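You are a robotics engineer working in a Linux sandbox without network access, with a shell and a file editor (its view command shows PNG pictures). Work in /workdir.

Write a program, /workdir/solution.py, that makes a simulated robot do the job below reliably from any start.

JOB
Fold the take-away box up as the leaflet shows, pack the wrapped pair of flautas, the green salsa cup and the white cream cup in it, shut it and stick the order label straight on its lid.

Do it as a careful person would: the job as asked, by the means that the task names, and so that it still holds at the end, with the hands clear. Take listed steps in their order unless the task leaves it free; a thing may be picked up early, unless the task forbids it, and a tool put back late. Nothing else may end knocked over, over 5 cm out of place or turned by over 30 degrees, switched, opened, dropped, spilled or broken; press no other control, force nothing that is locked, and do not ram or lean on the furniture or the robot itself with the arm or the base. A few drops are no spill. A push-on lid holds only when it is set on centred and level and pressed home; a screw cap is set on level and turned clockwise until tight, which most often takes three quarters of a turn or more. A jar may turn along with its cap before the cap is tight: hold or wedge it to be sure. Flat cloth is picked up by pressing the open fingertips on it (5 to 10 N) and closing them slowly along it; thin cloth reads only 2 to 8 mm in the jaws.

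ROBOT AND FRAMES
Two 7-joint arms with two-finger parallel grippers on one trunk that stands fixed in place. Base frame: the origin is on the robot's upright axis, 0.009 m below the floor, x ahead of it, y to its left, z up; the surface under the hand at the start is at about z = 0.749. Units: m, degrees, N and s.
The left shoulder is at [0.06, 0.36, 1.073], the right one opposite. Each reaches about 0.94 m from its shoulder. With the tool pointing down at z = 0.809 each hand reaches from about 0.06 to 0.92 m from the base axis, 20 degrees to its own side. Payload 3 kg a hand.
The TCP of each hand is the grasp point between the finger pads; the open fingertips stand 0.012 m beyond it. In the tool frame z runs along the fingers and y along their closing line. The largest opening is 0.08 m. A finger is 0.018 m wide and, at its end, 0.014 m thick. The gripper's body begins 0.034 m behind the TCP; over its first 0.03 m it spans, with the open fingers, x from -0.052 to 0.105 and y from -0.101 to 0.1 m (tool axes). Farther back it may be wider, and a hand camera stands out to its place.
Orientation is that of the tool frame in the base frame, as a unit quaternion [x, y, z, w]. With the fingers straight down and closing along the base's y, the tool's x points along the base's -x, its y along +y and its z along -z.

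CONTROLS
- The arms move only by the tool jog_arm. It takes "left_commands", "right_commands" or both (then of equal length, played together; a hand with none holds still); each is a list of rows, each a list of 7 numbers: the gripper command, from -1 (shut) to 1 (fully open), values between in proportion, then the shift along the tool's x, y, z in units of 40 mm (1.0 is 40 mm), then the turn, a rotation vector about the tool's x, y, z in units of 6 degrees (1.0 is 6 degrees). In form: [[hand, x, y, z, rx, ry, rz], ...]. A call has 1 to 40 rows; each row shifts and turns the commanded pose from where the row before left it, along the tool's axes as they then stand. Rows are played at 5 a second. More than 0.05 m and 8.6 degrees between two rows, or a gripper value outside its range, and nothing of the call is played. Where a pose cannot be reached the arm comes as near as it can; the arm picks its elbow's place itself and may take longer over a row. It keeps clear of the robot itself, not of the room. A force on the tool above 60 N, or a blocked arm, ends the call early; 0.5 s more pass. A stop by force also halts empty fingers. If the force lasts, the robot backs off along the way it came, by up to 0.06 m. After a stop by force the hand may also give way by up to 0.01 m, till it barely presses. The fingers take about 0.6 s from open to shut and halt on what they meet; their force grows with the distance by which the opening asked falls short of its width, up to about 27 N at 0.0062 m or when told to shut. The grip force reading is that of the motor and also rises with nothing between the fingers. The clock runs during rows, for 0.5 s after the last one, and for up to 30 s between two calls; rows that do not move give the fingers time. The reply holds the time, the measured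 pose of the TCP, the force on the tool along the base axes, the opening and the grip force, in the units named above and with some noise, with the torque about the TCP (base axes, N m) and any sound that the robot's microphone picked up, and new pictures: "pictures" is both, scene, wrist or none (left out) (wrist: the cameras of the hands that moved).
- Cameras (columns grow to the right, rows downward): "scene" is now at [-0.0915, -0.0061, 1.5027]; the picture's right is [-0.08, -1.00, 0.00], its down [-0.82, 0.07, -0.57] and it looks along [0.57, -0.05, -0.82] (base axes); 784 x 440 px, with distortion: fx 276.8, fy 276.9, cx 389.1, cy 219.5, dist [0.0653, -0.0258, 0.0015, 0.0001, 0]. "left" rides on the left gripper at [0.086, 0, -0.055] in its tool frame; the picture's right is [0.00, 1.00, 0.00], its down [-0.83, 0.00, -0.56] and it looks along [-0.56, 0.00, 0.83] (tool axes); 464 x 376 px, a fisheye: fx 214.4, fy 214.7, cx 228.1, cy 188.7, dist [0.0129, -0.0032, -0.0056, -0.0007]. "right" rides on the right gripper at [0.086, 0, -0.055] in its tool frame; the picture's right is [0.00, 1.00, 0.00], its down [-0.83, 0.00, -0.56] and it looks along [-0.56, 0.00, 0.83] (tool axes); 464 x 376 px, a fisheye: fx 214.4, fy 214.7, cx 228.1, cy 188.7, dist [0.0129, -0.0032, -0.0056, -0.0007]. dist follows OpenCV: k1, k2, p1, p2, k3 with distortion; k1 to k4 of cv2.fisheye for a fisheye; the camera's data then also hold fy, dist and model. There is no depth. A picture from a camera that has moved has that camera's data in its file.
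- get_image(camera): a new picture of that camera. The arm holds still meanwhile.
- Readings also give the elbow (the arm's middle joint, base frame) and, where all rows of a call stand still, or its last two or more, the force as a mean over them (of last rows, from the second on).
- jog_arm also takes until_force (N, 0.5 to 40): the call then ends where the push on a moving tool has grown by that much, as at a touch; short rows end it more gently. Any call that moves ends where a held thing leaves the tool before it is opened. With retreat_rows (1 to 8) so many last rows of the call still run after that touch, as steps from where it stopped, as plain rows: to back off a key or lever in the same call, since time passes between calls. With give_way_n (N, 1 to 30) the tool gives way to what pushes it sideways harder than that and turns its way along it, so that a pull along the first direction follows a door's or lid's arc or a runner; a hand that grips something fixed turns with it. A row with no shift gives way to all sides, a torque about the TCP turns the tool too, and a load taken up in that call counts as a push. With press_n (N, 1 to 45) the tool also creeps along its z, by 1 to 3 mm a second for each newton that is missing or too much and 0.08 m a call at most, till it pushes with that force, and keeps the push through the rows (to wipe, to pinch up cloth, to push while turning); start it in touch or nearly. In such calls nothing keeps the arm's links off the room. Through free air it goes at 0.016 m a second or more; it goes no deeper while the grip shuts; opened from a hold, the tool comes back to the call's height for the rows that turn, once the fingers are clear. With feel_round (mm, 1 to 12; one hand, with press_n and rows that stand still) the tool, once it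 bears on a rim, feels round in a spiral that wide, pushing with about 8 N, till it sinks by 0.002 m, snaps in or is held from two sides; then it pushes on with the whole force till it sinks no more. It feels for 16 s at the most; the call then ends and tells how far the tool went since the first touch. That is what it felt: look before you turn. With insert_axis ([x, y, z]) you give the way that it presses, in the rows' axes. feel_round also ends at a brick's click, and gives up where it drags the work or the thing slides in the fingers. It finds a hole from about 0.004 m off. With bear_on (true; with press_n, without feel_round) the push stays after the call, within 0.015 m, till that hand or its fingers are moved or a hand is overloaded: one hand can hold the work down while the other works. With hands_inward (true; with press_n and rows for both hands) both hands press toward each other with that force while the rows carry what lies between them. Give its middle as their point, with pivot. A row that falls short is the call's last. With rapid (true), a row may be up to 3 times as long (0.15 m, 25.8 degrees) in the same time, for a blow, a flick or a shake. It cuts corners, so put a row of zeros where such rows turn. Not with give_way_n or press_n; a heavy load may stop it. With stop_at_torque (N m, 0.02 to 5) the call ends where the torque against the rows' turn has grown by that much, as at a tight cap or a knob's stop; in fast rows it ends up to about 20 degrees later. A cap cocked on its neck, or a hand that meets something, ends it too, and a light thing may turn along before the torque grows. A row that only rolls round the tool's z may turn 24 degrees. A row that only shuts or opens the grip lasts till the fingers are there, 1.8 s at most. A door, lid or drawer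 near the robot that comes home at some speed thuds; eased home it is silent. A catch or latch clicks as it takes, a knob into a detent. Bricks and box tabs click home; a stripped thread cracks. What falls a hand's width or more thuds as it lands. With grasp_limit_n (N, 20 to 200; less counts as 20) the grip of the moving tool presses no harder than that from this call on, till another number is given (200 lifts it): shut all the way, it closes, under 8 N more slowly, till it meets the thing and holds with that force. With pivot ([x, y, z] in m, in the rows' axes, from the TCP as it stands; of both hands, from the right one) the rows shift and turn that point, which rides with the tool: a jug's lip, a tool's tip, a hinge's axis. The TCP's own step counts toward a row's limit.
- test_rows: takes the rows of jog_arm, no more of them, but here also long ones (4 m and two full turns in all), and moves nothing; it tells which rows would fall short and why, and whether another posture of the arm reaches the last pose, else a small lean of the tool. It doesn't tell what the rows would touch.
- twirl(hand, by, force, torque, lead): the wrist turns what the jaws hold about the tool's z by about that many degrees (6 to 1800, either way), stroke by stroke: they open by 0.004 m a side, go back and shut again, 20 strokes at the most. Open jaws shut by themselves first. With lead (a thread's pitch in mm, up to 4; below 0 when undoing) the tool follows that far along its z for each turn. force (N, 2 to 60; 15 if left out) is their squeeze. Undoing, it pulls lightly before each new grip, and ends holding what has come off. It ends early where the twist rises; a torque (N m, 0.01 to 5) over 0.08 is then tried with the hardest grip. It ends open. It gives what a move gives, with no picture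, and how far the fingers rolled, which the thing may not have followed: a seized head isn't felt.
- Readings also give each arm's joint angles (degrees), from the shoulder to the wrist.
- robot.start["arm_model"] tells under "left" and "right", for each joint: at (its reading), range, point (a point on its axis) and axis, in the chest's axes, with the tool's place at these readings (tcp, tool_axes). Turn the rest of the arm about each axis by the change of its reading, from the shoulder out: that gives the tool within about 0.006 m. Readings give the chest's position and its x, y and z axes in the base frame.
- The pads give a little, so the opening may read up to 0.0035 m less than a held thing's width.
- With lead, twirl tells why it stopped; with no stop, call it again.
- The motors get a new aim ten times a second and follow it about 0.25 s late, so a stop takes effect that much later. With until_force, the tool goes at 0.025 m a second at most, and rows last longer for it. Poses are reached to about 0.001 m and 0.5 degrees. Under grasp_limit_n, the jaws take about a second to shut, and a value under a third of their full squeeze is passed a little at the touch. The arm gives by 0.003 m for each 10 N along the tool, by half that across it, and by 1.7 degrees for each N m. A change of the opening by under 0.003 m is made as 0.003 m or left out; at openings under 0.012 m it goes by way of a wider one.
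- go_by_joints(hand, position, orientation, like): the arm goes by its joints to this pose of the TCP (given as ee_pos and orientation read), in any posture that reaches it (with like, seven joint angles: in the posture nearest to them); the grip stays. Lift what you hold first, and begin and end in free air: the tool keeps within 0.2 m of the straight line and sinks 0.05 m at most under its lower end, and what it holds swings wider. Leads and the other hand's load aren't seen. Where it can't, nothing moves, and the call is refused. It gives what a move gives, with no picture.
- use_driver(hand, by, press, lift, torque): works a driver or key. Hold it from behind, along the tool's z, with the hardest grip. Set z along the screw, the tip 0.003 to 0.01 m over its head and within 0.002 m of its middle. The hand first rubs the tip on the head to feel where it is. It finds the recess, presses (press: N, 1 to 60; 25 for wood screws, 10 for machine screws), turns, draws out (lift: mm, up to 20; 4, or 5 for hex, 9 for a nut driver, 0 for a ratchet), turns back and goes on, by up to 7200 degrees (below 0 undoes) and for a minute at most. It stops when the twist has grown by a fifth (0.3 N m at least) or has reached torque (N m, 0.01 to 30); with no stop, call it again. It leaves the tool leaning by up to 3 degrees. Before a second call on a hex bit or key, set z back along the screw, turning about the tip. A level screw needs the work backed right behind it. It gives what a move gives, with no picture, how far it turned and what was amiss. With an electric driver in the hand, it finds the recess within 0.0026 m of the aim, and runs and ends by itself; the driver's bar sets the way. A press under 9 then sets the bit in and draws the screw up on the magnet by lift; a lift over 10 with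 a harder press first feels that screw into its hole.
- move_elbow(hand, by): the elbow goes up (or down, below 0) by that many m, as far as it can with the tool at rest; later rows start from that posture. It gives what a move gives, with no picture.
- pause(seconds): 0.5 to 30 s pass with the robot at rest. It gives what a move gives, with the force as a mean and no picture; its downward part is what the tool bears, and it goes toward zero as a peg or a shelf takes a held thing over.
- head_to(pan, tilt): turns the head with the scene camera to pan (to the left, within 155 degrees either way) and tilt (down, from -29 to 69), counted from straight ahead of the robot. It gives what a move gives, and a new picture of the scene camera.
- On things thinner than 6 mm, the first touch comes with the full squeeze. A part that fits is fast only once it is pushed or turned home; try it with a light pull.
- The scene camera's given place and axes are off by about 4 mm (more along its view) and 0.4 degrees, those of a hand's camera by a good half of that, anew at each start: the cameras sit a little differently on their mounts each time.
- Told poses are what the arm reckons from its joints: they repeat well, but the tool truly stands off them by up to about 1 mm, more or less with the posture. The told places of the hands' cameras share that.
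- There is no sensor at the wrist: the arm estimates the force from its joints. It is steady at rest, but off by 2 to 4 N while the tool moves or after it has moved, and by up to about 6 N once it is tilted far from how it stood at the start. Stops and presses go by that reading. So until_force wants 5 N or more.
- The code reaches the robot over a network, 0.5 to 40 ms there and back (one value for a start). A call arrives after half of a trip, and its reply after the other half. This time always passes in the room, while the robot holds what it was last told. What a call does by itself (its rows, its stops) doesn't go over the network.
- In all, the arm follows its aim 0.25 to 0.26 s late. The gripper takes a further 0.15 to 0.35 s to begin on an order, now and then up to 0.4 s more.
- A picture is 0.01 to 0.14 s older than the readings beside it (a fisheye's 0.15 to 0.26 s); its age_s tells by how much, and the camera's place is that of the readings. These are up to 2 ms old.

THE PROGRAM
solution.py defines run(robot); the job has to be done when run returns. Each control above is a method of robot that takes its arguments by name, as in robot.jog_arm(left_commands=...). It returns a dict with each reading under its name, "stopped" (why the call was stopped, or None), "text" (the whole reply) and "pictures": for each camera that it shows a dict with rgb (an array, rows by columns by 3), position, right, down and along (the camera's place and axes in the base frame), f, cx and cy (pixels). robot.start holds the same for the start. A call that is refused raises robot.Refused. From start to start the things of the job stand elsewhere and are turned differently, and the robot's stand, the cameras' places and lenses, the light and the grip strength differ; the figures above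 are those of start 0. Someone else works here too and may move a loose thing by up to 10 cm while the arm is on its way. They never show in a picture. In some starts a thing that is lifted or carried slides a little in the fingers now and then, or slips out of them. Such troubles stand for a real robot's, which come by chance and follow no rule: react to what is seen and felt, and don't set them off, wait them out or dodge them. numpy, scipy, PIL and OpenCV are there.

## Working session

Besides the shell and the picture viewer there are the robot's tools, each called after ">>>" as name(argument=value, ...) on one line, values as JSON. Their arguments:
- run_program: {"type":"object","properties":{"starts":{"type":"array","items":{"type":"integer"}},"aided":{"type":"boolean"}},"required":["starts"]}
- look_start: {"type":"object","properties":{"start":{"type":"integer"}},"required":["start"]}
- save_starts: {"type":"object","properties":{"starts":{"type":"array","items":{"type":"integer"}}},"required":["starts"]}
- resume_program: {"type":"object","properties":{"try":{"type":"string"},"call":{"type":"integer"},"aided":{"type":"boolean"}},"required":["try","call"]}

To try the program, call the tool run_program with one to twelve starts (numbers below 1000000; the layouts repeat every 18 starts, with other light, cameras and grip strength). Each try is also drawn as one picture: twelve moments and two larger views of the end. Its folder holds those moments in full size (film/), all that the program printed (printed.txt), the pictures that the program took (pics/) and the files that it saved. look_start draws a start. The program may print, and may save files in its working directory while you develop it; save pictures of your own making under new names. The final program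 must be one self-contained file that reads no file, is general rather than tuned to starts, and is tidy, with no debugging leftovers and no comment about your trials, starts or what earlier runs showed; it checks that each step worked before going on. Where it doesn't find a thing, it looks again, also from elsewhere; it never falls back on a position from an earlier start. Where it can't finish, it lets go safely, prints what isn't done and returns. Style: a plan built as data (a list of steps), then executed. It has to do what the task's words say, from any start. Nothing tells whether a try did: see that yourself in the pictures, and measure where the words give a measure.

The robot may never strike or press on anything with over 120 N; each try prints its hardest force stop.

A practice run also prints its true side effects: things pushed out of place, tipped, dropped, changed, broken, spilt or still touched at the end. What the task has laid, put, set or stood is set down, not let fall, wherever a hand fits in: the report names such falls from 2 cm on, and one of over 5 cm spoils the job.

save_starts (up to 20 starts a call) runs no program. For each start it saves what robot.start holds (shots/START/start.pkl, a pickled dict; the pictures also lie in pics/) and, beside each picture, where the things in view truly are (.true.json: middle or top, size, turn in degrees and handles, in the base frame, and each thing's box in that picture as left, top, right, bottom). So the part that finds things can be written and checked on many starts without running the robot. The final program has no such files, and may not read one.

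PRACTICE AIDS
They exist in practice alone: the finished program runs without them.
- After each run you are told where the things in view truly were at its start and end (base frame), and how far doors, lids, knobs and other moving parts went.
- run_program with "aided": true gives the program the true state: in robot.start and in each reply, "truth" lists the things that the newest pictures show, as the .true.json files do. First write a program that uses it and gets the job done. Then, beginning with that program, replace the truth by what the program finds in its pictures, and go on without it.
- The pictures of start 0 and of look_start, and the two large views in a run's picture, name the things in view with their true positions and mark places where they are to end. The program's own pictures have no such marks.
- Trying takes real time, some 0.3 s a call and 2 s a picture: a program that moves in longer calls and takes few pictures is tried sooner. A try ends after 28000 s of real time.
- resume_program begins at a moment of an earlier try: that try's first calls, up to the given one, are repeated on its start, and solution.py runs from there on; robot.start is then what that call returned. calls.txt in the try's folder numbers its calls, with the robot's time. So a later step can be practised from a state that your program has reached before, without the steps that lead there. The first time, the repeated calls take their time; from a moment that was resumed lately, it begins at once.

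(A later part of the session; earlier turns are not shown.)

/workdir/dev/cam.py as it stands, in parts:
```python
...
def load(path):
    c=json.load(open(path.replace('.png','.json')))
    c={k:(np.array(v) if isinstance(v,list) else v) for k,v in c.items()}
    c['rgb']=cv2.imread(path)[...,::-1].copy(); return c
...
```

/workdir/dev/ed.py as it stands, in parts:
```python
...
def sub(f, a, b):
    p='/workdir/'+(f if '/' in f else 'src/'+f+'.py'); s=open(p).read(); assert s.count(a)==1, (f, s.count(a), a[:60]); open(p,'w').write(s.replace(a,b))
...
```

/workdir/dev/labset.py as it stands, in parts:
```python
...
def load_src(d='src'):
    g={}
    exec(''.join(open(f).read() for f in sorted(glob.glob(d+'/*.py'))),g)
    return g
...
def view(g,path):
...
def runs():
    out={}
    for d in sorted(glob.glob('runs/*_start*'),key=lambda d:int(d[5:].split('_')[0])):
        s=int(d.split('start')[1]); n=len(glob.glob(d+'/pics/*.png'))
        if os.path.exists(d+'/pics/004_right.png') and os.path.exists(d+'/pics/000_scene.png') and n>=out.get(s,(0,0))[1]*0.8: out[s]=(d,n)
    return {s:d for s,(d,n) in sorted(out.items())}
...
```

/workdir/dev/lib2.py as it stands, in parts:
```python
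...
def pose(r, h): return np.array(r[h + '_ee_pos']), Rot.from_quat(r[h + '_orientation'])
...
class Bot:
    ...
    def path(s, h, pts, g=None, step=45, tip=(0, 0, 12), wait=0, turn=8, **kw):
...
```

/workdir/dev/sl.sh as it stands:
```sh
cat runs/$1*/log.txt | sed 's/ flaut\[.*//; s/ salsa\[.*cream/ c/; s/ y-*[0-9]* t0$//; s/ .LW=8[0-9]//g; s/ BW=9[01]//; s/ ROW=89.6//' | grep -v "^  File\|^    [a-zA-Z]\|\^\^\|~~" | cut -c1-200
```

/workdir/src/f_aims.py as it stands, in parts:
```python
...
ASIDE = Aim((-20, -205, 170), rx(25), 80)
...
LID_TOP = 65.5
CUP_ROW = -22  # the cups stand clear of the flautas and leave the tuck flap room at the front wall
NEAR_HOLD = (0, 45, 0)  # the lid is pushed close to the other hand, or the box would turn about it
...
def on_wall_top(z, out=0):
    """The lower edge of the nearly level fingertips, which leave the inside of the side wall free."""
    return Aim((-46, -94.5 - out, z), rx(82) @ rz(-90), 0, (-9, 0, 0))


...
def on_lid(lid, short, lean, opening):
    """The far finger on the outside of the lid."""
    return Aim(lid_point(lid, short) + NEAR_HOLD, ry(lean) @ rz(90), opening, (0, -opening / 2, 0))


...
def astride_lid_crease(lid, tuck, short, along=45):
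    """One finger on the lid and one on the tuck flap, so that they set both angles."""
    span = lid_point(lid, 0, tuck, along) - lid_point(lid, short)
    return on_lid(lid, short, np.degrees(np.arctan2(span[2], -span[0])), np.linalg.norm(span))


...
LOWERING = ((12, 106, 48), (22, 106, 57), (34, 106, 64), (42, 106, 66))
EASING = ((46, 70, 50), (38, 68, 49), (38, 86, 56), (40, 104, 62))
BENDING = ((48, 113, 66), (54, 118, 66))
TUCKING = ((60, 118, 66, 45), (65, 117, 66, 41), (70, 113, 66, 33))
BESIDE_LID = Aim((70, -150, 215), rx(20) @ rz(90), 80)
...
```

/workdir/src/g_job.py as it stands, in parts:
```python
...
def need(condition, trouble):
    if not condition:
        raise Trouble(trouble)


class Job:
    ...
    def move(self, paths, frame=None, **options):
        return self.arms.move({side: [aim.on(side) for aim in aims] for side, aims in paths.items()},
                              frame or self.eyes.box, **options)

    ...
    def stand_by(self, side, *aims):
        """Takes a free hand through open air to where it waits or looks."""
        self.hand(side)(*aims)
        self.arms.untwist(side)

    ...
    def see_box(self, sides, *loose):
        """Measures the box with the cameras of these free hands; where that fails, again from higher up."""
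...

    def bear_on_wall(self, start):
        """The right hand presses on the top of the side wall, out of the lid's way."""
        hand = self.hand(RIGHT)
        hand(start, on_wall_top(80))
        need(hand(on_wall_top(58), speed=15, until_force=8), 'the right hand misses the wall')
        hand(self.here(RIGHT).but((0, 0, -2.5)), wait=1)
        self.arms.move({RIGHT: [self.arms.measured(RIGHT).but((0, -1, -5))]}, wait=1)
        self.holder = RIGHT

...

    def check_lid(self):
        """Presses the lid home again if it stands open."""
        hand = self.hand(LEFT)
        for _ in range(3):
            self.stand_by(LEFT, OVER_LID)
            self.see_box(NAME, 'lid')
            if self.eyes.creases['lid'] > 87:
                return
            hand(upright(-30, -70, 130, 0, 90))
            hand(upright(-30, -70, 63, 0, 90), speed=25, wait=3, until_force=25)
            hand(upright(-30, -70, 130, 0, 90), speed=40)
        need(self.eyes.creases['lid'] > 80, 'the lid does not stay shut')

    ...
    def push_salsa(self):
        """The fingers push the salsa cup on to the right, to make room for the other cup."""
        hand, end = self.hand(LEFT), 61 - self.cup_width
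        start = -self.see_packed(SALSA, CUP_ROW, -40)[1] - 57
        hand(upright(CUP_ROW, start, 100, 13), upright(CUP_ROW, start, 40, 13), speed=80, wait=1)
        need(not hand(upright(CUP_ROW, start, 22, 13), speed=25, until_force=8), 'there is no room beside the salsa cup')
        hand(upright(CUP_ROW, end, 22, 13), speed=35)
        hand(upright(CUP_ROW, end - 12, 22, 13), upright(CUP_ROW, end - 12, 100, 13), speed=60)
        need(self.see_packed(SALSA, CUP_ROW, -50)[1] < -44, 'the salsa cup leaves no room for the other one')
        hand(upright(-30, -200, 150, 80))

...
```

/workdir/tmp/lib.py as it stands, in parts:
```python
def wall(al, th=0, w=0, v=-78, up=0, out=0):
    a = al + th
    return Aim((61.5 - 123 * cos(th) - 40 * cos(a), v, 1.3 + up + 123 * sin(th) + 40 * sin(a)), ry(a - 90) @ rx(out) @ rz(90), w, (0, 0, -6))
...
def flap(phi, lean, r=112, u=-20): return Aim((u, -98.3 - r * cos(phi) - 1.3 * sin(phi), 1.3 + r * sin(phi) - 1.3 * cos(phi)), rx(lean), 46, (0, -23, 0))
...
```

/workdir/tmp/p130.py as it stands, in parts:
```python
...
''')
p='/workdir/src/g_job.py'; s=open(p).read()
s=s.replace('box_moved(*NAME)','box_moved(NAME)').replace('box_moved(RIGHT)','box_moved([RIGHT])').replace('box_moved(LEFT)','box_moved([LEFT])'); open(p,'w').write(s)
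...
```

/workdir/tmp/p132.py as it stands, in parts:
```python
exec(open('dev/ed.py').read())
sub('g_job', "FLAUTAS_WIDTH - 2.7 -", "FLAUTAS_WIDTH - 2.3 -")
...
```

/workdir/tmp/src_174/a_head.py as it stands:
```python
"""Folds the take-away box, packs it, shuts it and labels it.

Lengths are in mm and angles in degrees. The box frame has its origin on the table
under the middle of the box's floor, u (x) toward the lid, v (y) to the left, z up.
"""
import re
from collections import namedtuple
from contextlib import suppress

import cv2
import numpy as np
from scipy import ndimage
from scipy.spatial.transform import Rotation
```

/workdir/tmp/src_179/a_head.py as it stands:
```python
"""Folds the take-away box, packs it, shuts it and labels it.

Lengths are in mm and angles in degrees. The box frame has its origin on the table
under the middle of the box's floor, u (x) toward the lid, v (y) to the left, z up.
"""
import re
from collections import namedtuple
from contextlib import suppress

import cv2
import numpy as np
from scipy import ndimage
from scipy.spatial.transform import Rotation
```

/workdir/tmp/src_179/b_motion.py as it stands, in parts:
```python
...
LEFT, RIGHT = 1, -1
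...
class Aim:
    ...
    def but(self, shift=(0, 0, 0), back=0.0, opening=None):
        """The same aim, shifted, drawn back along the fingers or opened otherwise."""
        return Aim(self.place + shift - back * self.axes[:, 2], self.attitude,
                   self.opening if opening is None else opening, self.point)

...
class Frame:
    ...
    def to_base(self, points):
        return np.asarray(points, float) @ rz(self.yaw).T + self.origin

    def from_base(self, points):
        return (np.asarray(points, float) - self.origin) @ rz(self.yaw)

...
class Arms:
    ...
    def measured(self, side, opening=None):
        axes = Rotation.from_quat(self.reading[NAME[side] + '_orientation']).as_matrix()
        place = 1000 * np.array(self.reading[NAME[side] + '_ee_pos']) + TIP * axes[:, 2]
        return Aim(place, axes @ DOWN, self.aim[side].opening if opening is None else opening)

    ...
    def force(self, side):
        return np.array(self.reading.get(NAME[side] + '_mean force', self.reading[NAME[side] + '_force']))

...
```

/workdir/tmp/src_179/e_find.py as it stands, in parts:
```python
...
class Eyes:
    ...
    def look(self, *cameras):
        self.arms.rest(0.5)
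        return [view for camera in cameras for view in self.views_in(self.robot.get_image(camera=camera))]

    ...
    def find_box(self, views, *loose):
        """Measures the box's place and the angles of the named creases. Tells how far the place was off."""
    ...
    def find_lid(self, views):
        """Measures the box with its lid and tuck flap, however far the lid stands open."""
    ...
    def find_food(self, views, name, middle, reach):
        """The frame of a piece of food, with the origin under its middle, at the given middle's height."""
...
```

```bash
cd /workdir
python - <<'E'
exec(open('dev/ed.py').read())
s=open('src/g_job.py').read()
a=s.index('    def bear_on_wall('); b=s.index('    def check_lid(self):')
s=s[:a]+'''    def bear_on_wall(self):
        """The right hand presses on the top of the side wall, out of the lid's way."""
        hand = self.hand(RIGHT)
        hand(on_wall_top(130, 70), on_wall_top(80))
        need(hand(on_wall_top(58), speed=15, until_force=8), 'the right hand misses the wall')
        hand(self.here(RIGHT).but((0, 0, -2.5)), wait=1)
        self.arms.move({RIGHT: [self.arms.measured(RIGHT).but((0, -1, -5))]}, wait=1)
        self.holder = RIGHT

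    def leave_wall(self):
        if self.holder:
            self.holder = None
            self.stand_by(RIGHT, self.here(RIGHT).but((0, -6, 30)), on_wall_top(130, 70), ASIDE)

    def hold_down(self):
        """Holds the box down. If it slid while it was free, the left fingers ease the tuck flap and take it anew."""
        before = self.eyes.box
        self.leave_wall()
        self.stand_by(RIGHT, ASIDE)
        self.see_box([RIGHT], 'lid', 'tuck')
        self.bear_on_wall()
        if self.astride and before.from_base(self.eyes.box.origin)[0] > 4:
            with suppress(Trouble):
                self.eyes.find_box(self.eyes.look('right'), 'lid', 'tuck')
            self.hand(LEFT)(*[astride_lid_crease(*pose) for pose in EASING], speed=25, ease=True)

    def see_lid(self):
        """Tells the angles of the lid and the tuck flap."""
        here = self.here(LEFT)
        self.stand_by(LEFT, here.but((0, 0, BESIDE_LID.place[2] - here.place[2])), BESIDE_LID)
        self.eyes.find_lid(self.eyes.look('left', 'right'))
        return self.eyes.creases['lid'], self.eyes.creases['tuck']

    def tuck_in(self, lid):
        """The hand, astride the lid's front crease, keeps the tuck flap bent till it is inside the front wall."""
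        hand = self.hand(LEFT)
        way = [astride_lid_crease(*pose) for pose in LOWERING + BENDING if pose[0] >= min(lid, 50)]
        need(not hand(*way, speed=25, ease=True, wait=1, until_force=30), 'the lid does not go down')
        jammed = hand(*[astride_lid_crease(*pose) for pose in TUCKING], speed=25, ease=True, until_force=20)
        need(not jammed and self.arms.force(LEFT)[2] < 19, 'the tuck flap does not go in')
        hand(astride_lid_crease(74, 109, 66, 26), on_lid(76, 66, -3, 80), speed=25, ease=True)

    def take_lid_anew(self):
        """Lets a lid that did not shut come to rest, sets both hands back and tucks the flap in if it is out."""
        self.leave_wall()
        hand, (lid, tuck) = self.hand(LEFT), self.see_lid()
        self.bear_on_wall()
        if lid < 60:
            start = astride_lid_crease(lid, tuck, 30)
            hand(start.but(back=70), start.but(back=20), speed=150)
            hand(start, astride_lid_crease(lid + 4, 100, 50), speed=35, ease=True)
            self.tuck_in(lid + 9)
        else:
            hand(*[on_lid(lid, 66, -3, 80).but((0, 0, up)) for up in (70, 15)], speed=150)

    def shut_lid(self):
        hand = self.hand(LEFT)
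        if self.astride:
            self.tuck_in(LOWERING[-1][0])
        else:
            self.take_lid_anew()
        jammed = hand(*[on_lid(lid, 65, lean, 80) for lid, lean in ((81, 4), (85, 14), (91, 24))],
                      speed=25, wait=2, until_force=30)
        hand(on_lid(91, 65, 24, 80).but((0, 0, 40)), speed=40)
        need(not jammed, 'the lid does not go down')
        need(self.see_lid()[0] > 80, 'the lid springs open')
        self.eyes.creases.update({'lid': 90, 'tuck': 90, 'left wing': 90, 'right wing': 90})
        self.leave_wall()

'''+s[b:]
open('src/g_job.py','w').write(s)
sub('g_job','61 - self.cup_width','58.5 - self.cup_width')
E
grep -n "^LEFT\|RIGHT =\|LEFT," src/a_head.py src/b_motion.py | head -3
python dev/build.py last=34 verbose=34 trust= exp=tmp/exp142c.py
```

```text
src/b_motion.py:4:LEFT, RIGHT = 1, -1
```

>>> resume_program(try="179_start142", call=414, aided=true)

```text
start 142: the program ran to its end; ended at 736 s after 177 calls; force stops 0; side effects: none; picture: runs/186_start142/film.png
truly, at the start (base frame, m): take-away box middle [0.429, -0.102, 0.738], turned -96.0 degrees; wrapped pair of flautas middle [0.469, 0.309, 0.757], turned -12.0 degrees; take-away box inside top [0.433, -0.103, 0.739], turned -96.0 degrees; green salsa cup middle [0.41, 0.23, 0.758], turned -12.0 degrees; white cream cup middle [0.49, 0.213, 0.758], turned -12.0 degrees; order label middle [0.426, -0.557, 0.811], turned -72.0 degrees; take-away box right lid wing middle [0.602, -0.232, 0.738], turned to 0.0 degrees (shut 90.0, open 0.0); take-away box right back ear middle [0.507, -0.234, 0.738], turned to 0.0 degrees (shut 90.0, open 0.0); take-away box lid middle [0.613, -0.122, 0.738], turned to -0.0 degrees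 (shut 90.0, open 0.0); take-away box tuck flap middle [0.7, -0.132, 0.738], turned to -0.0 degrees (shut 90.0, open 0.0); take-away box back wall middle [0.522, -0.112, 0.738], turned to -0.0 degrees (shut 90.0, open 0.0); take-away box right outer wall middle [0.415, -0.232, 0.738], turned to 0.0 degrees (shut 90.0, open 0.0); take-away box right wall top middle [0.412, -0.266, 0.738], turned to 0.0 degrees (shut 90.0, open 0.0); take-away box right inner wall middle [0.408, -0.3, 0.738], turned to 0.0 degrees (shut 90.0, open 0.0); pink prep board middle [0.458, 0.258, 0.74], turned -12.0 degrees; take-away box left lid wing middle [0.625, -0.013, 0.738], turned to 0.0 degrees (shut 90.0, open 0.0)
truly, at the end (base frame, m): green salsa cup middle [0.448, -0.072, 0.753], turned 23.0 degrees; order label middle [0.426, -0.557, 0.811], turned -72.0 degrees; take-away box right wall top middle [0.475, -0.11, 0.801], turned to 90.2 degrees (shut 90.0, open 0.0); take-away box right lid wing middle [0.471, -0.103, 0.789], turned to 88.7 degrees (shut 90.0, open 0.0); take-away box right outer wall middle [0.475, -0.114, 0.77], turned to 89.6 degrees (shut 90.0, open 0.0); take-away box lid middle [0.475, -0.015, 0.812], turned to 78.3 degrees (shut 90.0, open 0.0); take-away box tuck flap middle [0.416, -0.016, 0.795], turned to 98.9 degrees (shut 90.0, open 0.0); take-away box left wall top middle [0.472, 0.08, 0.801], turned to 89.2 degrees (shut 90.0, open 0.0); take-away box front wall middle [0.412, -0.016, 0.769], turned to 89.4 degrees (shut 90.0, open 0.0); take-away box left lid wing middle [0.469, 0.072, 0.789], turned to 88.8 degrees (shut 90.0, open 0.0); take-away box left outer wall middle [0.472, 0.083, 0.77], turned to 89.6 degrees (shut 90.0, open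 0.0); take-away box back wall middle [0.535, -0.014, 0.769], turned to 90.8 degrees (shut 90.0, open 0.0); pink prep board middle [0.458, 0.258, 0.74], turned -12.0 degrees; striped tortilla cloth middle [0.695, 0.37, 0.754], its own corners [[0.8, 0.332, 0.74], [0.75, 0.413, 0.743], [0.646, 0.344, 0.744], [0.732, 0.366, 0.759]], 19% lying open; label feeder middle [0.451, -0.549, 0.774], turned -72.0 degrees; box leaflet middle [0.892, -0.057, 0.869], turned -93.0 degrees
truly, parts that move: take-away box right lid wing turns from 90 (shut) to 0 (open) degrees: 0 at the start, 0 to 88.9 on the way, 88.7 at the end; take-away box right back ear turns from 90 (shut) to 0 (open) degrees: 0 at the start, 0 to 0 on the way, 0 at the end; take-away box lid turns from 90 (shut) to 0 (open) degrees: -0 at the start, -0 to 80.2 on the way, 78.3 at the end; take-away box tuck flap turns from 90 (shut) to 0 (open) degrees: -0 at the start, -0 to 119.1 on the way, 98.9 at the end; take-away box back wall turns from 90 (shut) to 0 (open) degrees: -0 at the start, -0 to 91.2 on the way, 90.8 at the end; take-away box right outer wall turns from 90 (shut) to 0 (open) degrees: 0 at the start, 0 to 90.3 on the way, 89.6 at the end; take-away box right wall top turns from 90 (shut) to 0 (open) degrees: 0 at the start, 0 to 90.3 on the way, 90.2 at the end; take-away box right inner wall turns from 90 (shut) to 0 (open) degrees: 0 at the start, 0 to 89.2 on the way, 89.2 at the end
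Trying to shut the lid: the lid springs open
Trying to shut the lid: the lid springs open
Trying to shut the lid: the lid springs open
```

```bash
cd /workdir && sh dev/sl.sh 186 | sed -n 6,28p | cut -c1-140
```

```text
 t628 L[70 150 215] w79.9  :: FR[-0 -2 1] box[7 2 1] y-0 t0 L=36 TF=69
   look 1 left right box[7 2 1] y-0 t0 L=36 TF=69
   box [470 -15 0] moved 9 err [1.9 0.5 0. ] L 40/36 TF 65/69
 t636 R[-46 -94 80] w0.0  :: FR[-1 -3 -2] box[-2 -1 1] y-0 t0 L=36 TF=69
 t638 R[-46 -94 58] d[1 0 8] w0.0 stopped in row 8 (right hand): TOUCH :: FR[-0 -1 1] box[-2 -1 1] y-0 t0 L=36 TF=69
 t639 R[-46 -93 72] d[0 0 2] w0.0 F[-0 -2 6]  :: FR[-0 -2 6] box[-2 -1 1] y-0 t0 L=36 TF=69
 t640 R[425 -109 806] d[1 1 5] w0.0 F[-2 -2 16]  :: FR[-2 -2 16] box[-2 -1 1] y-0 t0 L=36 TF=69
 t642 L[10 -45 154] w65.0  :: FR[-1 -3 14] box[-2 -1 1] y-0 t0 L=36 TF=69
 t644 L[6 -45 134] w65.0  :: FR[-1 -3 15] box[-2 -1 1] y-0 t0 L=38 TF=69
 t645 L[15 -45 115] w62.3  :: FR[-1 -3 14] box[-2 -1 1] y-0 t0 L=44 TF=102
 t647 L[19 -45 97] w62.4 F[-5 -2 3]  :: FR[-0 -2 15] box[-1 -1 1] y-1 t0 L=55 TF=118
 t648 L[16 -45 92] w62.4  :: FR[-0 -3 14] box[-1 -1 1] y-1 t0 L=61 TF=119
 t649 L[14 -45 88] w62.6  :: FR[-1 -3 14] box[-1 -1 1] y-1 t0 L=64 TF=118 ROW=89.7
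 t650 L[12 -45 84] d[0 -0 4] w63.0 g2 F[-3 -0 7]  :: FR[-1 -3 14] box[-1 -1 1] y-1 t0 L=65 TF=116 ROW=89.7
 t650 L[11 -45 80] d[1 0 4] w63.0 g3 F[-3 -1 8]  :: FR[-1 -3 15] box[-1 -1 1] y-1 t0 L=68 TF=114 ROW=89.7
 t652 L[10 -45 79] d[1 0 2] w79.9  :: FR[-2 -3 15] box[-3 -1 1] y-0 t0 L=71 TF=102 ROW=89.9
 t654 L[7 -45 65] d[3 -0 11] w78.5 F[-3 5 22]  :: FR[-2 -3 14] box[-3 -1 1] y-0 t0 L=79 TF=98 ROW=90.2
 t655 L[7 -45 105] w79.9  :: FR[-2 -3 15] box[-3 -1 1] y-0 t0 L=50 TF=69 ROW=90.2
 t658 L[70 150 215] w79.9  :: FR[-2 -3 16] box[-3 -1 1] y-0 t0 L=39 TF=69 ROW=90.3
   by joints left [10 3 11 134 29 39 -91] None
   look 2 left right box[-3 -1 1] y-0 t0 L=39 TF=69 ROW=90.1
   box [468 -14 -0] moved 3 err [ 1.3  2.2 -0.3] L 40/39 TF 66/69
TROUBLE the lid springs open
```

```bash
cd /workdir; cat > tmp/cups.py <<'E'
import sys; sys.path.insert(0,'dev')
from labset import *
from multiprocessing import Pool
g=load_src()
def one(a):
    s,d=a
    fs=[]
    for f in sorted(glob.glob(d+'/pics/*_left.json')):
        p=json.load(open(f))
        if abs(p['along'][0]-0.56)<0.02 and abs(p['along'][1])<0.05 and 0.915<p['position'][2]<0.96 and p['position'][1]<0.08 and int(os.path.basename(f)[:3])>300: fs.append(f)
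    if not fs: return None
    out=[]
    v=view(g,fs[-1][:-5]+'.png'); p=json.load(open(fs[-1]))
    yaw=np.degrees(np.arctan2(-p['right'][0],p['right'][1]))
    F=g['Frame'](*(1000*np.array(p['position'])-g['rz'](yaw)@(-86,0,197)),yaw)
    E=object.__new__(g['Eyes']); E.box=F; E.food={}; E.mounts={}
    E.creases={f'{s_} {part}': 90 for s_ in ('left','right') for part in ('front ear','back ear','outer','top','inner')}
    E.creases.update({'front':90,'back':90,'lid':-59,'tuck':70,'left wing':82,'right wing':82})
    for n,vv in ((g['SALSA'],-52),(g['CREAM'],32)):
        f=E.find_food([v],n,F.to_base((-24,vv,2.6)),28)
        out+=list(F.from_base(f.origin)[:2]) if f else [np.nan]*2
    return s,out
R=[(s,d) for s,d in runs().items() if s>=90]
res=[r for r in Pool(4).map(one,R) if r]
X=np.array([r[1] for r in res]); np.set_printoptions(precision=1,suppress=True)
print(len(X)); print(np.nanpercentile(X,[0,5,25,50,75,95,100],axis=0))
for s,o in sorted(res,key=lambda r:np.nan_to_num(min(r[1][0],r[1][2])))[:8]: print(s,np.array(o))
E
python tmp/cups.py
```

```text
50
[[-30.1 -62.  -29.   25. ]
 [-27.  -60.7 -26.7  26. ]
 [-24.5 -59.  -25.   27. ]
 [-23.1 -57.  -24.   29. ]
 [-22.5 -55.  -22.1  32. ]
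 [-21.1 -53.3 -20.1  35.7]
 [-18.  -53.  -18.1  40. ]]
97 [-30.1 -58.9 -27.   33. ]
126 [-24. -56. -29.  40.]
95 [-24.1 -59.  -28.1  26.1]
115 [-27.1 -57.  -22.   29. ]
111 [-27.1 -57.  -25.1  26. ]
92 [-27. -59. -25.  28.]
129 [-26.2 -62.  -24.   32. ]
131 [-24.1 -60.  -26.1  26. ]
```

```bash
cd /workdir && sed -i 's/^CUP_ROW = -22/CUP_ROW = -21/' src/f_aims.py && cat src/*.py > solution.py && python -c "import solution; print(len(solution.PLAN))" && (python -m pyflakes solution.py 2>&1 | head -3); grep -n "bearing" solution.py; rm -rf tmp/src_187; cp -r src tmp/src_187
```

```text
40
python3.13: No module named pyflakes
```

>>> run_program(starts=[143,144,145,146,147,148,149,150,151,152,153,154])

```text
start 143: the program ran to its end; ended at 765 s after 507 calls; force stops 0; side effects: none; picture: runs/187_start143/film.png
truly, at the start (base frame, m): take-away box middle [0.583, -0.175, 0.742], turned -84.0 degrees; wrapped pair of flautas middle [0.595, 0.194, 0.762], turned -101.0 degrees; take-away box inside top [0.587, -0.175, 0.744], turned -84.0 degrees; green salsa cup middle [0.513, 0.254, 0.762], turned -101.0 degrees; white cream cup middle [0.497, 0.169, 0.762], turned -101.0 degrees; order label middle [0.576, -0.539, 0.816], turned -102.0 degrees; pink prep board middle [0.543, 0.204, 0.745], turned -101.0 degrees; take-away box right outer wall middle [0.598, -0.304, 0.742], turned to 0.0 degrees (shut 90.0, open 0.0); take-away box right wall top middle [0.602, -0.339, 0.742], turned to 0.0 degrees (shut 90.0, open 0.0); take-away box left inner wall middle [0.561, 0.023, 0.742], turned to 0.0 degrees (shut 90.0, open 0.0); take-away box right front ear middle [0.506, -0.307, 0.742], turned to -0.0 degrees (shut 90.0,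 open 0.0); take-away box right inner wall middle [0.606, -0.373, 0.742], turned to 0.0 degrees (shut 90.0, open 0.0); take-away box left wall top middle [0.564, -0.011, 0.742], turned to 0.0 degrees (shut 90.0, open 0.0); take-away box right back ear middle [0.688, -0.286, 0.742], turned to 0.0 degrees (shut 90.0, open 0.0); take-away box left outer wall middle [0.568, -0.046, 0.742], turned to 0.0 degrees (shut 90.0, open 0.0); take-away box front wall middle [0.491, -0.185, 0.742], turned to 0.0 degrees (shut 90.0, open 0.0)
truly, at the end (base frame, m): order label middle [0.469, -0.066, 0.805], turned -88.0 degrees; take-away box right wall top middle [0.47, -0.126, 0.805], turned to 88.8 degrees (shut 90.0, open 0.0); take-away box lid middle [0.467, -0.031, 0.803], turned to 91.5 degrees (shut 90.0, open 0.0); take-away box left wall top middle [0.463, 0.064, 0.806], turned to 83.1 degrees (shut 90.0, open 0.0); take-away box back wall middle [0.527, -0.029, 0.774], turned to 90.7 degrees (shut 90.0, open 0.0); take-away box right outer wall middle [0.47, -0.13, 0.774], turned to 89.6 degrees (shut 90.0, open 0.0); take-away box right lid wing middle [0.47, -0.118, 0.779], turned to 89.1 degrees (shut 90.0, open 0.0); take-away box right inner wall middle [0.469, -0.122, 0.774], turned to 90.6 degrees (shut 90.0, open 0.0); take-away box left inner wall middle [0.463, 0.06, 0.775], turned to 96.2 degrees (shut 90.0, open 0.0); take-away box left outer wall middle [0.463, 0.067, 0.774], turned to 89.6 degrees (shut 90.0, open 0.0); take-away box tuck flap middle [0.408, -0.033, 0.772], turned to 88.1 degrees (shut 90.0, open 0.0); take-away box front wall middle [0.404, -0.033, 0.773], turned to 89.4 degrees (shut 90.0, open 0.0); pink prep board middle [0.544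, 0.204, 0.745], turned -101.0 degrees; label feeder middle [0.602, -0.544, 0.778], turned -102.0 degrees
truly, parts that move: take-away box right outer wall turns from 90 (shut) to 0 (open) degrees: 0 at the start, 0 to 90.8 on the way, 89.6 at the end; take-away box right wall top turns from 90 (shut) to 0 (open) degrees: 0 at the start, 0 to 99.3 on the way, 88.8 at the end; take-away box left inner wall turns from 90 (shut) to 0 (open) degrees: 0 at the start, 0 to 109.9 on the way, 96.2 at the end; take-away box right front ear turns from 90 (shut) to 0 (open) degrees: -0 at the start, -0 to 139.9 on the way, 89.5 at the end; take-away box right inner wall turns from 90 (shut) to 0 (open) degrees: 0 at the start, 0 to 110.4 on the way, 90.6 at the end; take-away box left wall top turns from 90 (shut) to 0 (open) degrees: 0 at the start, 0 to 99.5 on the way, 83.1 at the end; take-away box right back ear turns from 90 (shut) to 0 (open) degrees: 0 at the start, 0 to 129.7 on the way, 89.5 at the end; take-away box left outer wall turns from 90 (shut) to 0 (open) degrees: 0 at the start, -0.3 to 90.4 on the way, 89.6 at the end
The box is folded, packed, shut and labelled.

start 144: the program ran to its end; ended at 748 s after 501 calls; force stops 0; side effects: none; picture: runs/187_start144/film.png
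truly, at the start (base frame, m): take-away box middle [0.387, -0.082, 0.75], turned -80.0 degrees; wrapped pair of flautas middle [0.486, 0.282, 0.77], turned -81.0 degrees; take-away box inside top [0.391, -0.081, 0.752], turned -80.0 degrees; green salsa cup middle [0.379, 0.308, 0.769], turned -81.0 degrees; white cream cup middle [0.393, 0.223, 0.769], turned -81.0 degrees; order label middle [0.407, -0.47, 0.824], turned -85.0 degrees; take-away box right back ear middle [0.498, -0.187, 0.75], turned to 0.0 degrees (shut 90.0, open 0.0); take-away box right lid wing middle [0.588, -0.159, 0.75], turned to 0.0 degrees (shut 90.0, open 0.0); take-away box right wall top middle [0.415, -0.244, 0.75], turned to 0.0 degrees (shut 90.0, open 0.0); take-away box right inner wall middle [0.42, -0.278, 0.75], turned to 0.0 degrees (shut 90.0, open 0.0); pink prep board middle [0.428, 0.272, 0.753], turned -81.0 degrees; take-away box right outer wall middle [0.409, -0.21, 0.75], turned to 0.0 degrees (shut 90.0, open 0.0); take-away box left lid wing middle [0.551, 0.059, 0.75], turned to 0.0 degrees (shut 90.0, open 0.0); take-away box left back ear middle [0.456, 0.054, 0.75], turned to 0.0 degrees (shut 90.0, open 0.0); take-away box back wall middle [0.478, -0.066, 0.75], turned to -0.0 degrees (shut 90.0, open 0.0); take-away box left inner wall middle [0.353, 0.115, 0.75], turned to 0.0 degrees (shut 90.0, open 0.0)
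truly, at the end (base frame, m): order label middle [0.419, -0.015, 0.813], turned -90.0 degrees; take-away box right wall top middle [0.418, -0.074, 0.813], turned to 87.0 degrees (shut 90.0, open 0.0); take-away box lid middle [0.418, 0.021, 0.811], turned to 91.5 degrees (shut 90.0, open 0.0); take-away box left wall top middle [0.416, 0.117, 0.813], turned to 91.8 degrees (shut 90.0, open 0.0); take-away box back wall middle [0.478, 0.022, 0.782], turned to 90.7 degrees (shut 90.0, open 0.0); take-away box right outer wall middle [0.418, -0.077, 0.782], turned to 89.6 degrees (shut 90.0, open 0.0); take-away box right lid wing middle [0.419, -0.066, 0.787], turned to 89.1 degrees (shut 90.0, open 0.0); take-away box right inner wall middle [0.418, -0.07, 0.782], turned to 92.3 degrees (shut 90.0, open 0.0); take-away box left inner wall middle [0.416, 0.113, 0.782], turned to 87.5 degrees (shut 90.0, open 0.0); take-away box left outer wall middle [0.416, 0.12, 0.782], turned to 89.6 degrees (shut 90.0, open 0.0); take-away box tuck flap middle [0.359, 0.021, 0.78], turned to 88.1 degrees (shut 90.0, open 0.0); take-away box front wall middle [0.355, 0.021, 0.781], turned to 89.4 degrees (shut 90.0, open 0.0); pink prep board middle [0.428, 0.272, 0.753], turned -81.0 degrees; label feeder middle [0.433, -0.468, 0.786], turned -85.0 degrees; box leaflet middle [0.822, -0.069, 0.881], turned -96.0 degrees; striped tortilla cloth middle [0.624, 0.428, 0.767], its own corners [[0.728, 0.387, 0.753], [0.68, 0.469, 0.755], [0.574, 0.402, 0.756], [0.661, 0.422, 0.771]], 19% lying open
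truly, parts that move: take-away box right back ear turns from 90 (shut) to 0 (open) degrees: 0 at the start, 0 to 133.3 on the way, 89.5 at the end; take-away box right lid wing turns from 90 (shut) to 0 (open) degrees: 0 at the start, 0 to 146.8 on the way, 89.1 at the end; take-away box right wall top turns from 90 (shut) to 0 (open) degrees: 0 at the start, 0 to 99.3 on the way, 87 at the end; take-away box right inner wall turns from 90 (shut) to 0 (open) degrees: 0 at the start, 0 to 110 on the way, 92.3 at the end; take-away box right outer wall turns from 90 (shut) to 0 (open) degrees: 0 at the start, 0 to 90.9 on the way, 89.6 at the end; take-away box left lid wing turns from 90 (shut) to 0 (open) degrees: 0 at the start, -3.6 to 145.4 on the way, 89.1 at the end; take-away box left back ear turns from 90 (shut) to 0 (open) degrees: 0 at the start, -0.1 to 133.1 on the way, 89.5 at the end; take-away box back wall turns from 90 (shut) to 0 (open) degrees: -0 at the start, -0 to 134.8 on the way, 90.7 at the end
The box is folded, packed, shut and labelled.

start 145: the program ran to its end; ended at 765 s after 509 calls; force stops 0; side effects: none; picture: runs/187_start145/film.png
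truly, at the start (base frame, m): take-away box middle [0.5, -0.256, 0.743], turned -62.0 degrees; wrapped pair of flautas middle [0.57, 0.17, 0.762], turned -91.0 degrees; take-away box inside top [0.504, -0.255, 0.744], turned -62.0 degrees; green salsa cup middle [0.477, 0.214, 0.762], turned -91.0 degrees; white cream cup middle [0.475, 0.13, 0.762], turned -91.0 degrees; order label middle [0.431, -0.565, 0.817], turned -98.0 degrees; take-away box right front ear middle [0.476, -0.407, 0.743], turned to -0.0 degrees (shut 90.0, open 0.0); take-away box right wall top middle [0.577, -0.402, 0.743], turned to 0.0 degrees (shut 90.0, open 0.0); take-away box right outer wall middle [0.561, -0.372, 0.743], turned to 0.0 degrees (shut 90.0, open 0.0); pink prep board middle [0.516, 0.171, 0.745], turned -91.0 degrees; label feeder middle [0.456, -0.568, 0.779], turned -98.0 degrees; take-away box right inner wall middle [0.593, -0.433, 0.743], turned to 0.0 degrees (shut 90.0, open 0.0); take-away box left inner wall middle [0.408, -0.08, 0.743], turned to 0.0 degrees (shut 90.0, open 0.0); take-away box left back ear middle [0.525, -0.105, 0.743], turned to 0.0 degrees (shut 90.0, open 0.0); take-away box front wall middle [0.418, -0.3, 0.743], turned to 0.0 degrees (shut 90.0, open 0.0); take-away box left wall top middle [0.424, -0.11, 0.743], turned to 0.0 degrees (shut 90.0, open 0.0)
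truly, at the end (base frame, m): order label middle [0.464, -0.091, 0.805], turned -91.0 degrees; take-away box right wall top middle [0.463, -0.151, 0.806], turned to 88.2 degrees (shut 90.0, open 0.0); take-away box lid middle [0.464, -0.056, 0.804], turned to 91.5 degrees (shut 90.0, open 0.0); take-away box left wall top middle [0.464, 0.04, 0.806], turned to 83.6 degrees (shut 90.0, open 0.0); take-away box back wall middle [0.525, -0.056, 0.775], turned to 90.7 degrees (shut 90.0, open 0.0); take-away box right outer wall middle [0.463, -0.154, 0.775], turned to 89.6 degrees (shut 90.0, open 0.0); take-away box right lid wing middle [0.464, -0.143, 0.78], turned to 88.9 degrees (shut 90.0, open 0.0); take-away box right inner wall middle [0.463, -0.147, 0.775], turned to 91.3 degrees (shut 90.0, open 0.0); take-away box left inner wall middle [0.464, 0.036, 0.776], turned to 95.7 degrees (shut 90.0, open 0.0); take-away box left outer wall middle [0.464, 0.043, 0.775], turned to 89.6 degrees (shut 90.0, open 0.0); take-away box tuck flap middle [0.405, -0.056, 0.773], turned to 88.1 degrees (shut 90.0, open 0.0); take-away box front wall middle [0.402, -0.056, 0.774], turned to 89.4 degrees (shut 90.0, open 0.0); pink prep board middle [0.516, 0.171, 0.745], turned -91.0 degrees; label feeder middle [0.457, -0.569, 0.779], turned -98.0 degrees
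truly, parts that move: take-away box right front ear turns from 90 (shut) to 0 (open) degrees: -0 at the start, -0 to 140.8 on the way, 89.5 at the end; take-away box right wall top turns from 90 (shut) to 0 (open) degrees: 0 at the start, 0 to 99.4 on the way, 88.2 at the end; take-away box right outer wall turns from 90 (shut) to 0 (open) degrees: 0 at the start, 0 to 90.6 on the way, 89.6 at the end; take-away box right inner wall turns from 90 (shut) to 0 (open) degrees: 0 at the start, 0 to 114.8 on the way, 91.3 at the end; take-away box left inner wall turns from 90 (shut) to 0 (open) degrees: 0 at the start, 0 to 111.3 on the way, 95.7 at the end; take-away box left back ear turns from 90 (shut) to 0 (open) degrees: 0 at the start, -0.1 to 137.6 on the way, 89.6 at the end; take-away box front wall turns from 90 (shut) to 0 (open) degrees: 0 at the start, -14.1 to 89.9 on the way, 89.4 at the end; take-away box left wall top turns from 90 (shut) to 0 (open) degrees: 0 at the start, 0 to 99.8 on the way, 83.6 at the end
The box is folded, packed, shut and labelled.

start 146: the program ran to its end; ended at 759 s after 506 calls; force stops 0; side effects: none; picture: runs/187_start146/film.png
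truly, at the start (base frame, m): take-away box middle [0.484, -0.249, 0.751], turned -120.0 degrees; wrapped pair of flautas middle [0.453, 0.158, 0.77], turned 64.0 degrees; take-away box inside top [0.487, -0.251, 0.753], turned -120.0 degrees; green salsa cup middle [0.526, 0.074, 0.769], turned 64.0 degrees; white cream cup middle [0.563, 0.151, 0.769], turned 64.0 degrees; order label middle [0.526, -0.589, 0.825], turned -68.0 degrees; take-away box right outer wall middle [0.418, -0.361, 0.751], turned to 0.0 degrees (shut 90.0, open 0.0); take-away box right back ear middle [0.501, -0.401, 0.751], turned to 0.0 degrees (shut 90.0, open 0.0); take-away box right wall top middle [0.4, -0.391, 0.751], turned to 0.0 degrees (shut 90.0, open 0.0); take-away box right inner wall middle [0.383, -0.42, 0.751], turned to 0.0 degrees (shut 90.0, open 0.0); take-away box right front ear middle [0.343, -0.308, 0.751], turned to -0.0 degrees (shut 90.0, open 0.0); take-away box back wall middle [0.564, -0.296, 0.751], turned to -0.0 degrees (shut 90.0, open 0.0); take-away box right lid wing middle [0.588, -0.438, 0.751], turned to 0.0 degrees (shut 90.0, open 0.0); take-away box front wall middle [0.404, -0.202, 0.751], turned to 0.0 degrees (shut 90.0, open 0.0); label feeder middle [0.55, -0.579, 0.787], turned -68.0 degrees; take-away box lid middle [0.643, -0.342, 0.751], turned to 0.0 degrees (shut 90.0, open 0.0)
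truly, at the end (base frame, m): order label middle [0.45, -0.164, 0.814], turned -91.0 degrees; take-away box right wall top middle [0.45, -0.223, 0.815], turned to 85.9 degrees (shut 90.0, open 0.0); take-away box lid middle [0.451, -0.128, 0.812], turned to 91.5 degrees (shut 90.0, open 0.0); take-away box left wall top middle [0.451, -0.033, 0.814], turned to 89.9 degrees (shut 90.0, open 0.0); take-away box back wall middle [0.511, -0.128, 0.783], turned to 90.7 degrees (shut 90.0, open 0.0); take-away box right outer wall middle [0.45, -0.227, 0.783], turned to 89.6 degrees (shut 90.0, open 0.0); take-away box right lid wing middle [0.45, -0.215, 0.789], turned to 89.1 degrees (shut 90.0, open 0.0); take-away box right inner wall middle [0.45, -0.219, 0.784], turned to 93.5 degrees (shut 90.0, open 0.0); take-away box left lid wing middle [0.451, -0.041, 0.789], turned to 89.1 degrees (shut 90.0, open 0.0); take-away box left inner wall middle [0.451, -0.037, 0.783], turned to 89.5 degrees (shut 90.0, open 0.0); take-away box left outer wall middle [0.451, -0.029, 0.783], turned to 89.6 degrees (shut 90.0, open 0.0); take-away box tuck flap middle [0.391, -0.128, 0.782], turned to 88.1 degrees (shut 90.0, open 0.0); take-away box front wall middle [0.388, -0.128, 0.783], turned to 89.4 degrees (shut 90.0, open 0.0); pink prep board middle [0.506, 0.132, 0.754], turned 64.0 degrees; label feeder middle [0.55, -0.579, 0.787], turned -68.0 degrees; box leaflet middle [0.913, -0.268, 0.883], turned -96.0 degrees
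truly, parts that move: take-away box right outer wall turns from 90 (shut) to 0 (open) degrees: 0 at the start, 0 to 90.9 on the way, 89.6 at the end; take-away box right back ear turns from 90 (shut) to 0 (open) degrees: 0 at the start, 0 to 129.6 on the way, 89.6 at the end; take-away box right wall top turns from 90 (shut) to 0 (open) degrees: 0 at the start, 0 to 98.2 on the way, 85.9 at the end; take-away box right inner wall turns from 90 (shut) to 0 (open) degrees: 0 at the start, 0 to 110.9 on the way, 93.5 at the end; take-away box right front ear turns from 90 (shut) to 0 (open) degrees: -0 at the start, -0 to 140.9 on the way, 89.5 at the end; take-away box back wall turns from 90 (shut) to 0 (open) degrees: -0 at the start, -0 to 132 on the way, 90.7 at the end; take-away box right lid wing turns from 90 (shut) to 0 (open) degrees: 0 at the start, -0.4 to 146.3 on the way, 89.1 at the end; take-away box front wall turns from 90 (shut) to 0 (open) degrees: 0 at the start, -11.5 to 89.7 on the way, 89.4 at the end
The box is folded, packed, shut and labelled.

start 147: the program ran to its end; ended at 759 s after 519 calls; force stops 0; side effects: none; picture: runs/187_start147/film.png
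truly, at the start (base frame, m): take-away box middle [0.405, -0.004, 0.738], turned -112.0 degrees; wrapped pair of flautas middle [0.313, 0.335, 0.758], turned 85.0 degrees; take-away box inside top [0.408, -0.006, 0.74], turned -112.0 degrees; green salsa cup middle [0.408, 0.286, 0.757], turned 85.0 degrees; white cream cup middle [0.415, 0.367, 0.757], turned 85.0 degrees; order label middle [0.51, -0.446, 0.812], turned -47.0 degrees; striped tortilla cloth middle [0.578, 0.501, 0.755], its own corners [[0.688, 0.477, 0.741], [0.628, 0.551, 0.743], [0.534, 0.468, 0.744], [0.616, 0.501, 0.759]], 19% lying open; take-away box left inner wall middle [0.479, 0.181, 0.738], turned to 0.0 degrees (shut 90.0, open 0.0); pink prep board middle [0.37, 0.33, 0.741], turned 85.0 degrees; take-away box left wall top middle [0.466, 0.149, 0.738], turned to 0.0 degrees (shut 90.0, open 0.0); take-away box back wall middle [0.491, -0.039, 0.738], turned to -0.0 degrees (shut 90.0, open 0.0); take-away box right outer wall middle [0.356, -0.125, 0.738], turned to 0.0 degrees (shut 90.0, open 0.0); take-away box right back ear middle [0.444, -0.152, 0.738], turned to 0.0 degrees (shut 90.0, open 0.0); take-away box front wall middle [0.319, 0.031, 0.738], turned to 0.0 degrees (shut 90.0, open 0.0); take-away box right wall top middle [0.343, -0.157, 0.738], turned to 0.0 degrees (shut 90.0, open 0.0); take-away box right front ear middle [0.274, -0.083, 0.738], turned to -0.0 degrees (shut 90.0, open 0.0)
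truly, at the end (base frame, m): order label middle [0.451, -0.02, 0.801], turned -89.0 degrees; take-away box right wall top middle [0.451, -0.081, 0.801], turned to 91.2 degrees (shut 90.0, open 0.0); take-away box lid middle [0.449, 0.014, 0.799], turned to 91.5 degrees (shut 90.0, open 0.0); take-away box left wall top middle [0.446, 0.109, 0.801], turned to 90.3 degrees (shut 90.0, open 0.0); take-away box back wall middle [0.509, 0.016, 0.77], turned to 90.7 degrees (shut 90.0, open 0.0); take-away box right outer wall middle [0.451, -0.084, 0.77], turned to 89.6 degrees (shut 90.0, open 0.0); take-away box right lid wing middle [0.451, -0.073, 0.775], turned to 89.1 degrees (shut 90.0, open 0.0); take-away box right inner wall middle [0.451, -0.077, 0.77], turned to 88.2 degrees (shut 90.0, open 0.0); take-away box left inner wall middle [0.446, 0.106, 0.77], turned to 89.1 degrees (shut 90.0, open 0.0); take-away box left outer wall middle [0.446, 0.113, 0.77], turned to 89.6 degrees (shut 90.0, open 0.0); take-away box tuck flap middle [0.39, 0.013, 0.768], turned to 88.1 degrees (shut 90.0, open 0.0); take-away box front wall middle [0.386, 0.013, 0.769], turned to 89.4 degrees (shut 90.0, open 0.0); label feeder middle [0.529, -0.428, 0.774], turned -47.0 degrees; box leaflet middle [0.871, 0.044, 0.869], turned -70.0 degrees; pink prep board middle [0.37, 0.33, 0.741], turned 85.0 degrees
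truly, parts that move: take-away box left inner wall turns from 90 (shut) to 0 (open) degrees: 0 at the start, 0 to 109.6 on the way, 89.1 at the end; take-away box left wall top turns from 90 (shut) to 0 (open) degrees: 0 at the start, 0 to 99.2 on the way, 90.3 at the end; take-away box back wall turns from 90 (shut) to 0 (open) degrees: -0 at the start, -0 to 136.6 on the way, 90.7 at the end; take-away box right outer wall turns from 90 (shut) to 0 (open) degrees: 0 at the start, 0 to 91 on the way, 89.6 at the end; take-away box right back ear turns from 90 (shut) to 0 (open) degrees: 0 at the start, 0 to 132.3 on the way, 89.5 at the end; take-away box front wall turns from 90 (shut) to 0 (open) degrees: 0 at the start, -15.3 to 89.9 on the way, 89.4 at the end; take-away box right wall top turns from 90 (shut) to 0 (open) degrees: 0 at the start, 0 to 99.1 on the way, 91.2 at the end; take-away box right front ear turns from 90 (shut) to 0 (open) degrees: -0 at the start, -0 to 142 on the way, 89.5 at the end
The box is folded, packed, shut and labelled.

start 148: the program ran to its end; ended at 749 s after 504 calls; force stops 0; side effects: none; picture: runs/187_start148/film.png
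truly, at the start (base frame, m): take-away box middle [0.425, -0.015, 0.746], turned -76.0 degrees; wrapped pair of flautas middle [0.558, 0.384, 0.766], turned -82.0 degrees; take-away box inside top [0.429, -0.014, 0.747], turned -76.0 degrees; green salsa cup middle [0.46, 0.411, 0.765], turned -82.0 degrees; white cream cup middle [0.47, 0.332, 0.765], turned -82.0 degrees; order label middle [0.485, -0.372, 0.819], turned -89.0 degrees; pink prep board middle [0.504, 0.377, 0.748], turned -82.0 degrees; take-away box right back ear middle [0.544, -0.112, 0.746], turned to 0.0 degrees (shut 90.0, open 0.0); take-away box right wall top middle [0.465, -0.175, 0.746], turned to 0.0 degrees (shut 90.0, open 0.0); take-away box right inner wall middle [0.473, -0.209, 0.746], turned to 0.0 degrees (shut 90.0, open 0.0); take-away box right outer wall middle [0.456, -0.141, 0.746], turned to 0.0 degrees (shut 90.0, open 0.0); take-away box right lid wing middle [0.632, -0.078, 0.746], turned to 0.0 degrees (shut 90.0, open 0.0); label feeder middle [0.511, -0.372, 0.782], turned -89.0 degrees; take-away box back wall middle [0.516, 0.007, 0.746], turned to -0.0 degrees (shut 90.0, open 0.0); take-away box right front ear middle [0.365, -0.156, 0.746], turned to -0.0 degrees (shut 90.0, open 0.0); take-away box lid middle [0.604, 0.029, 0.746], turned to -0.0 degrees (shut 90.0, open 0.0)
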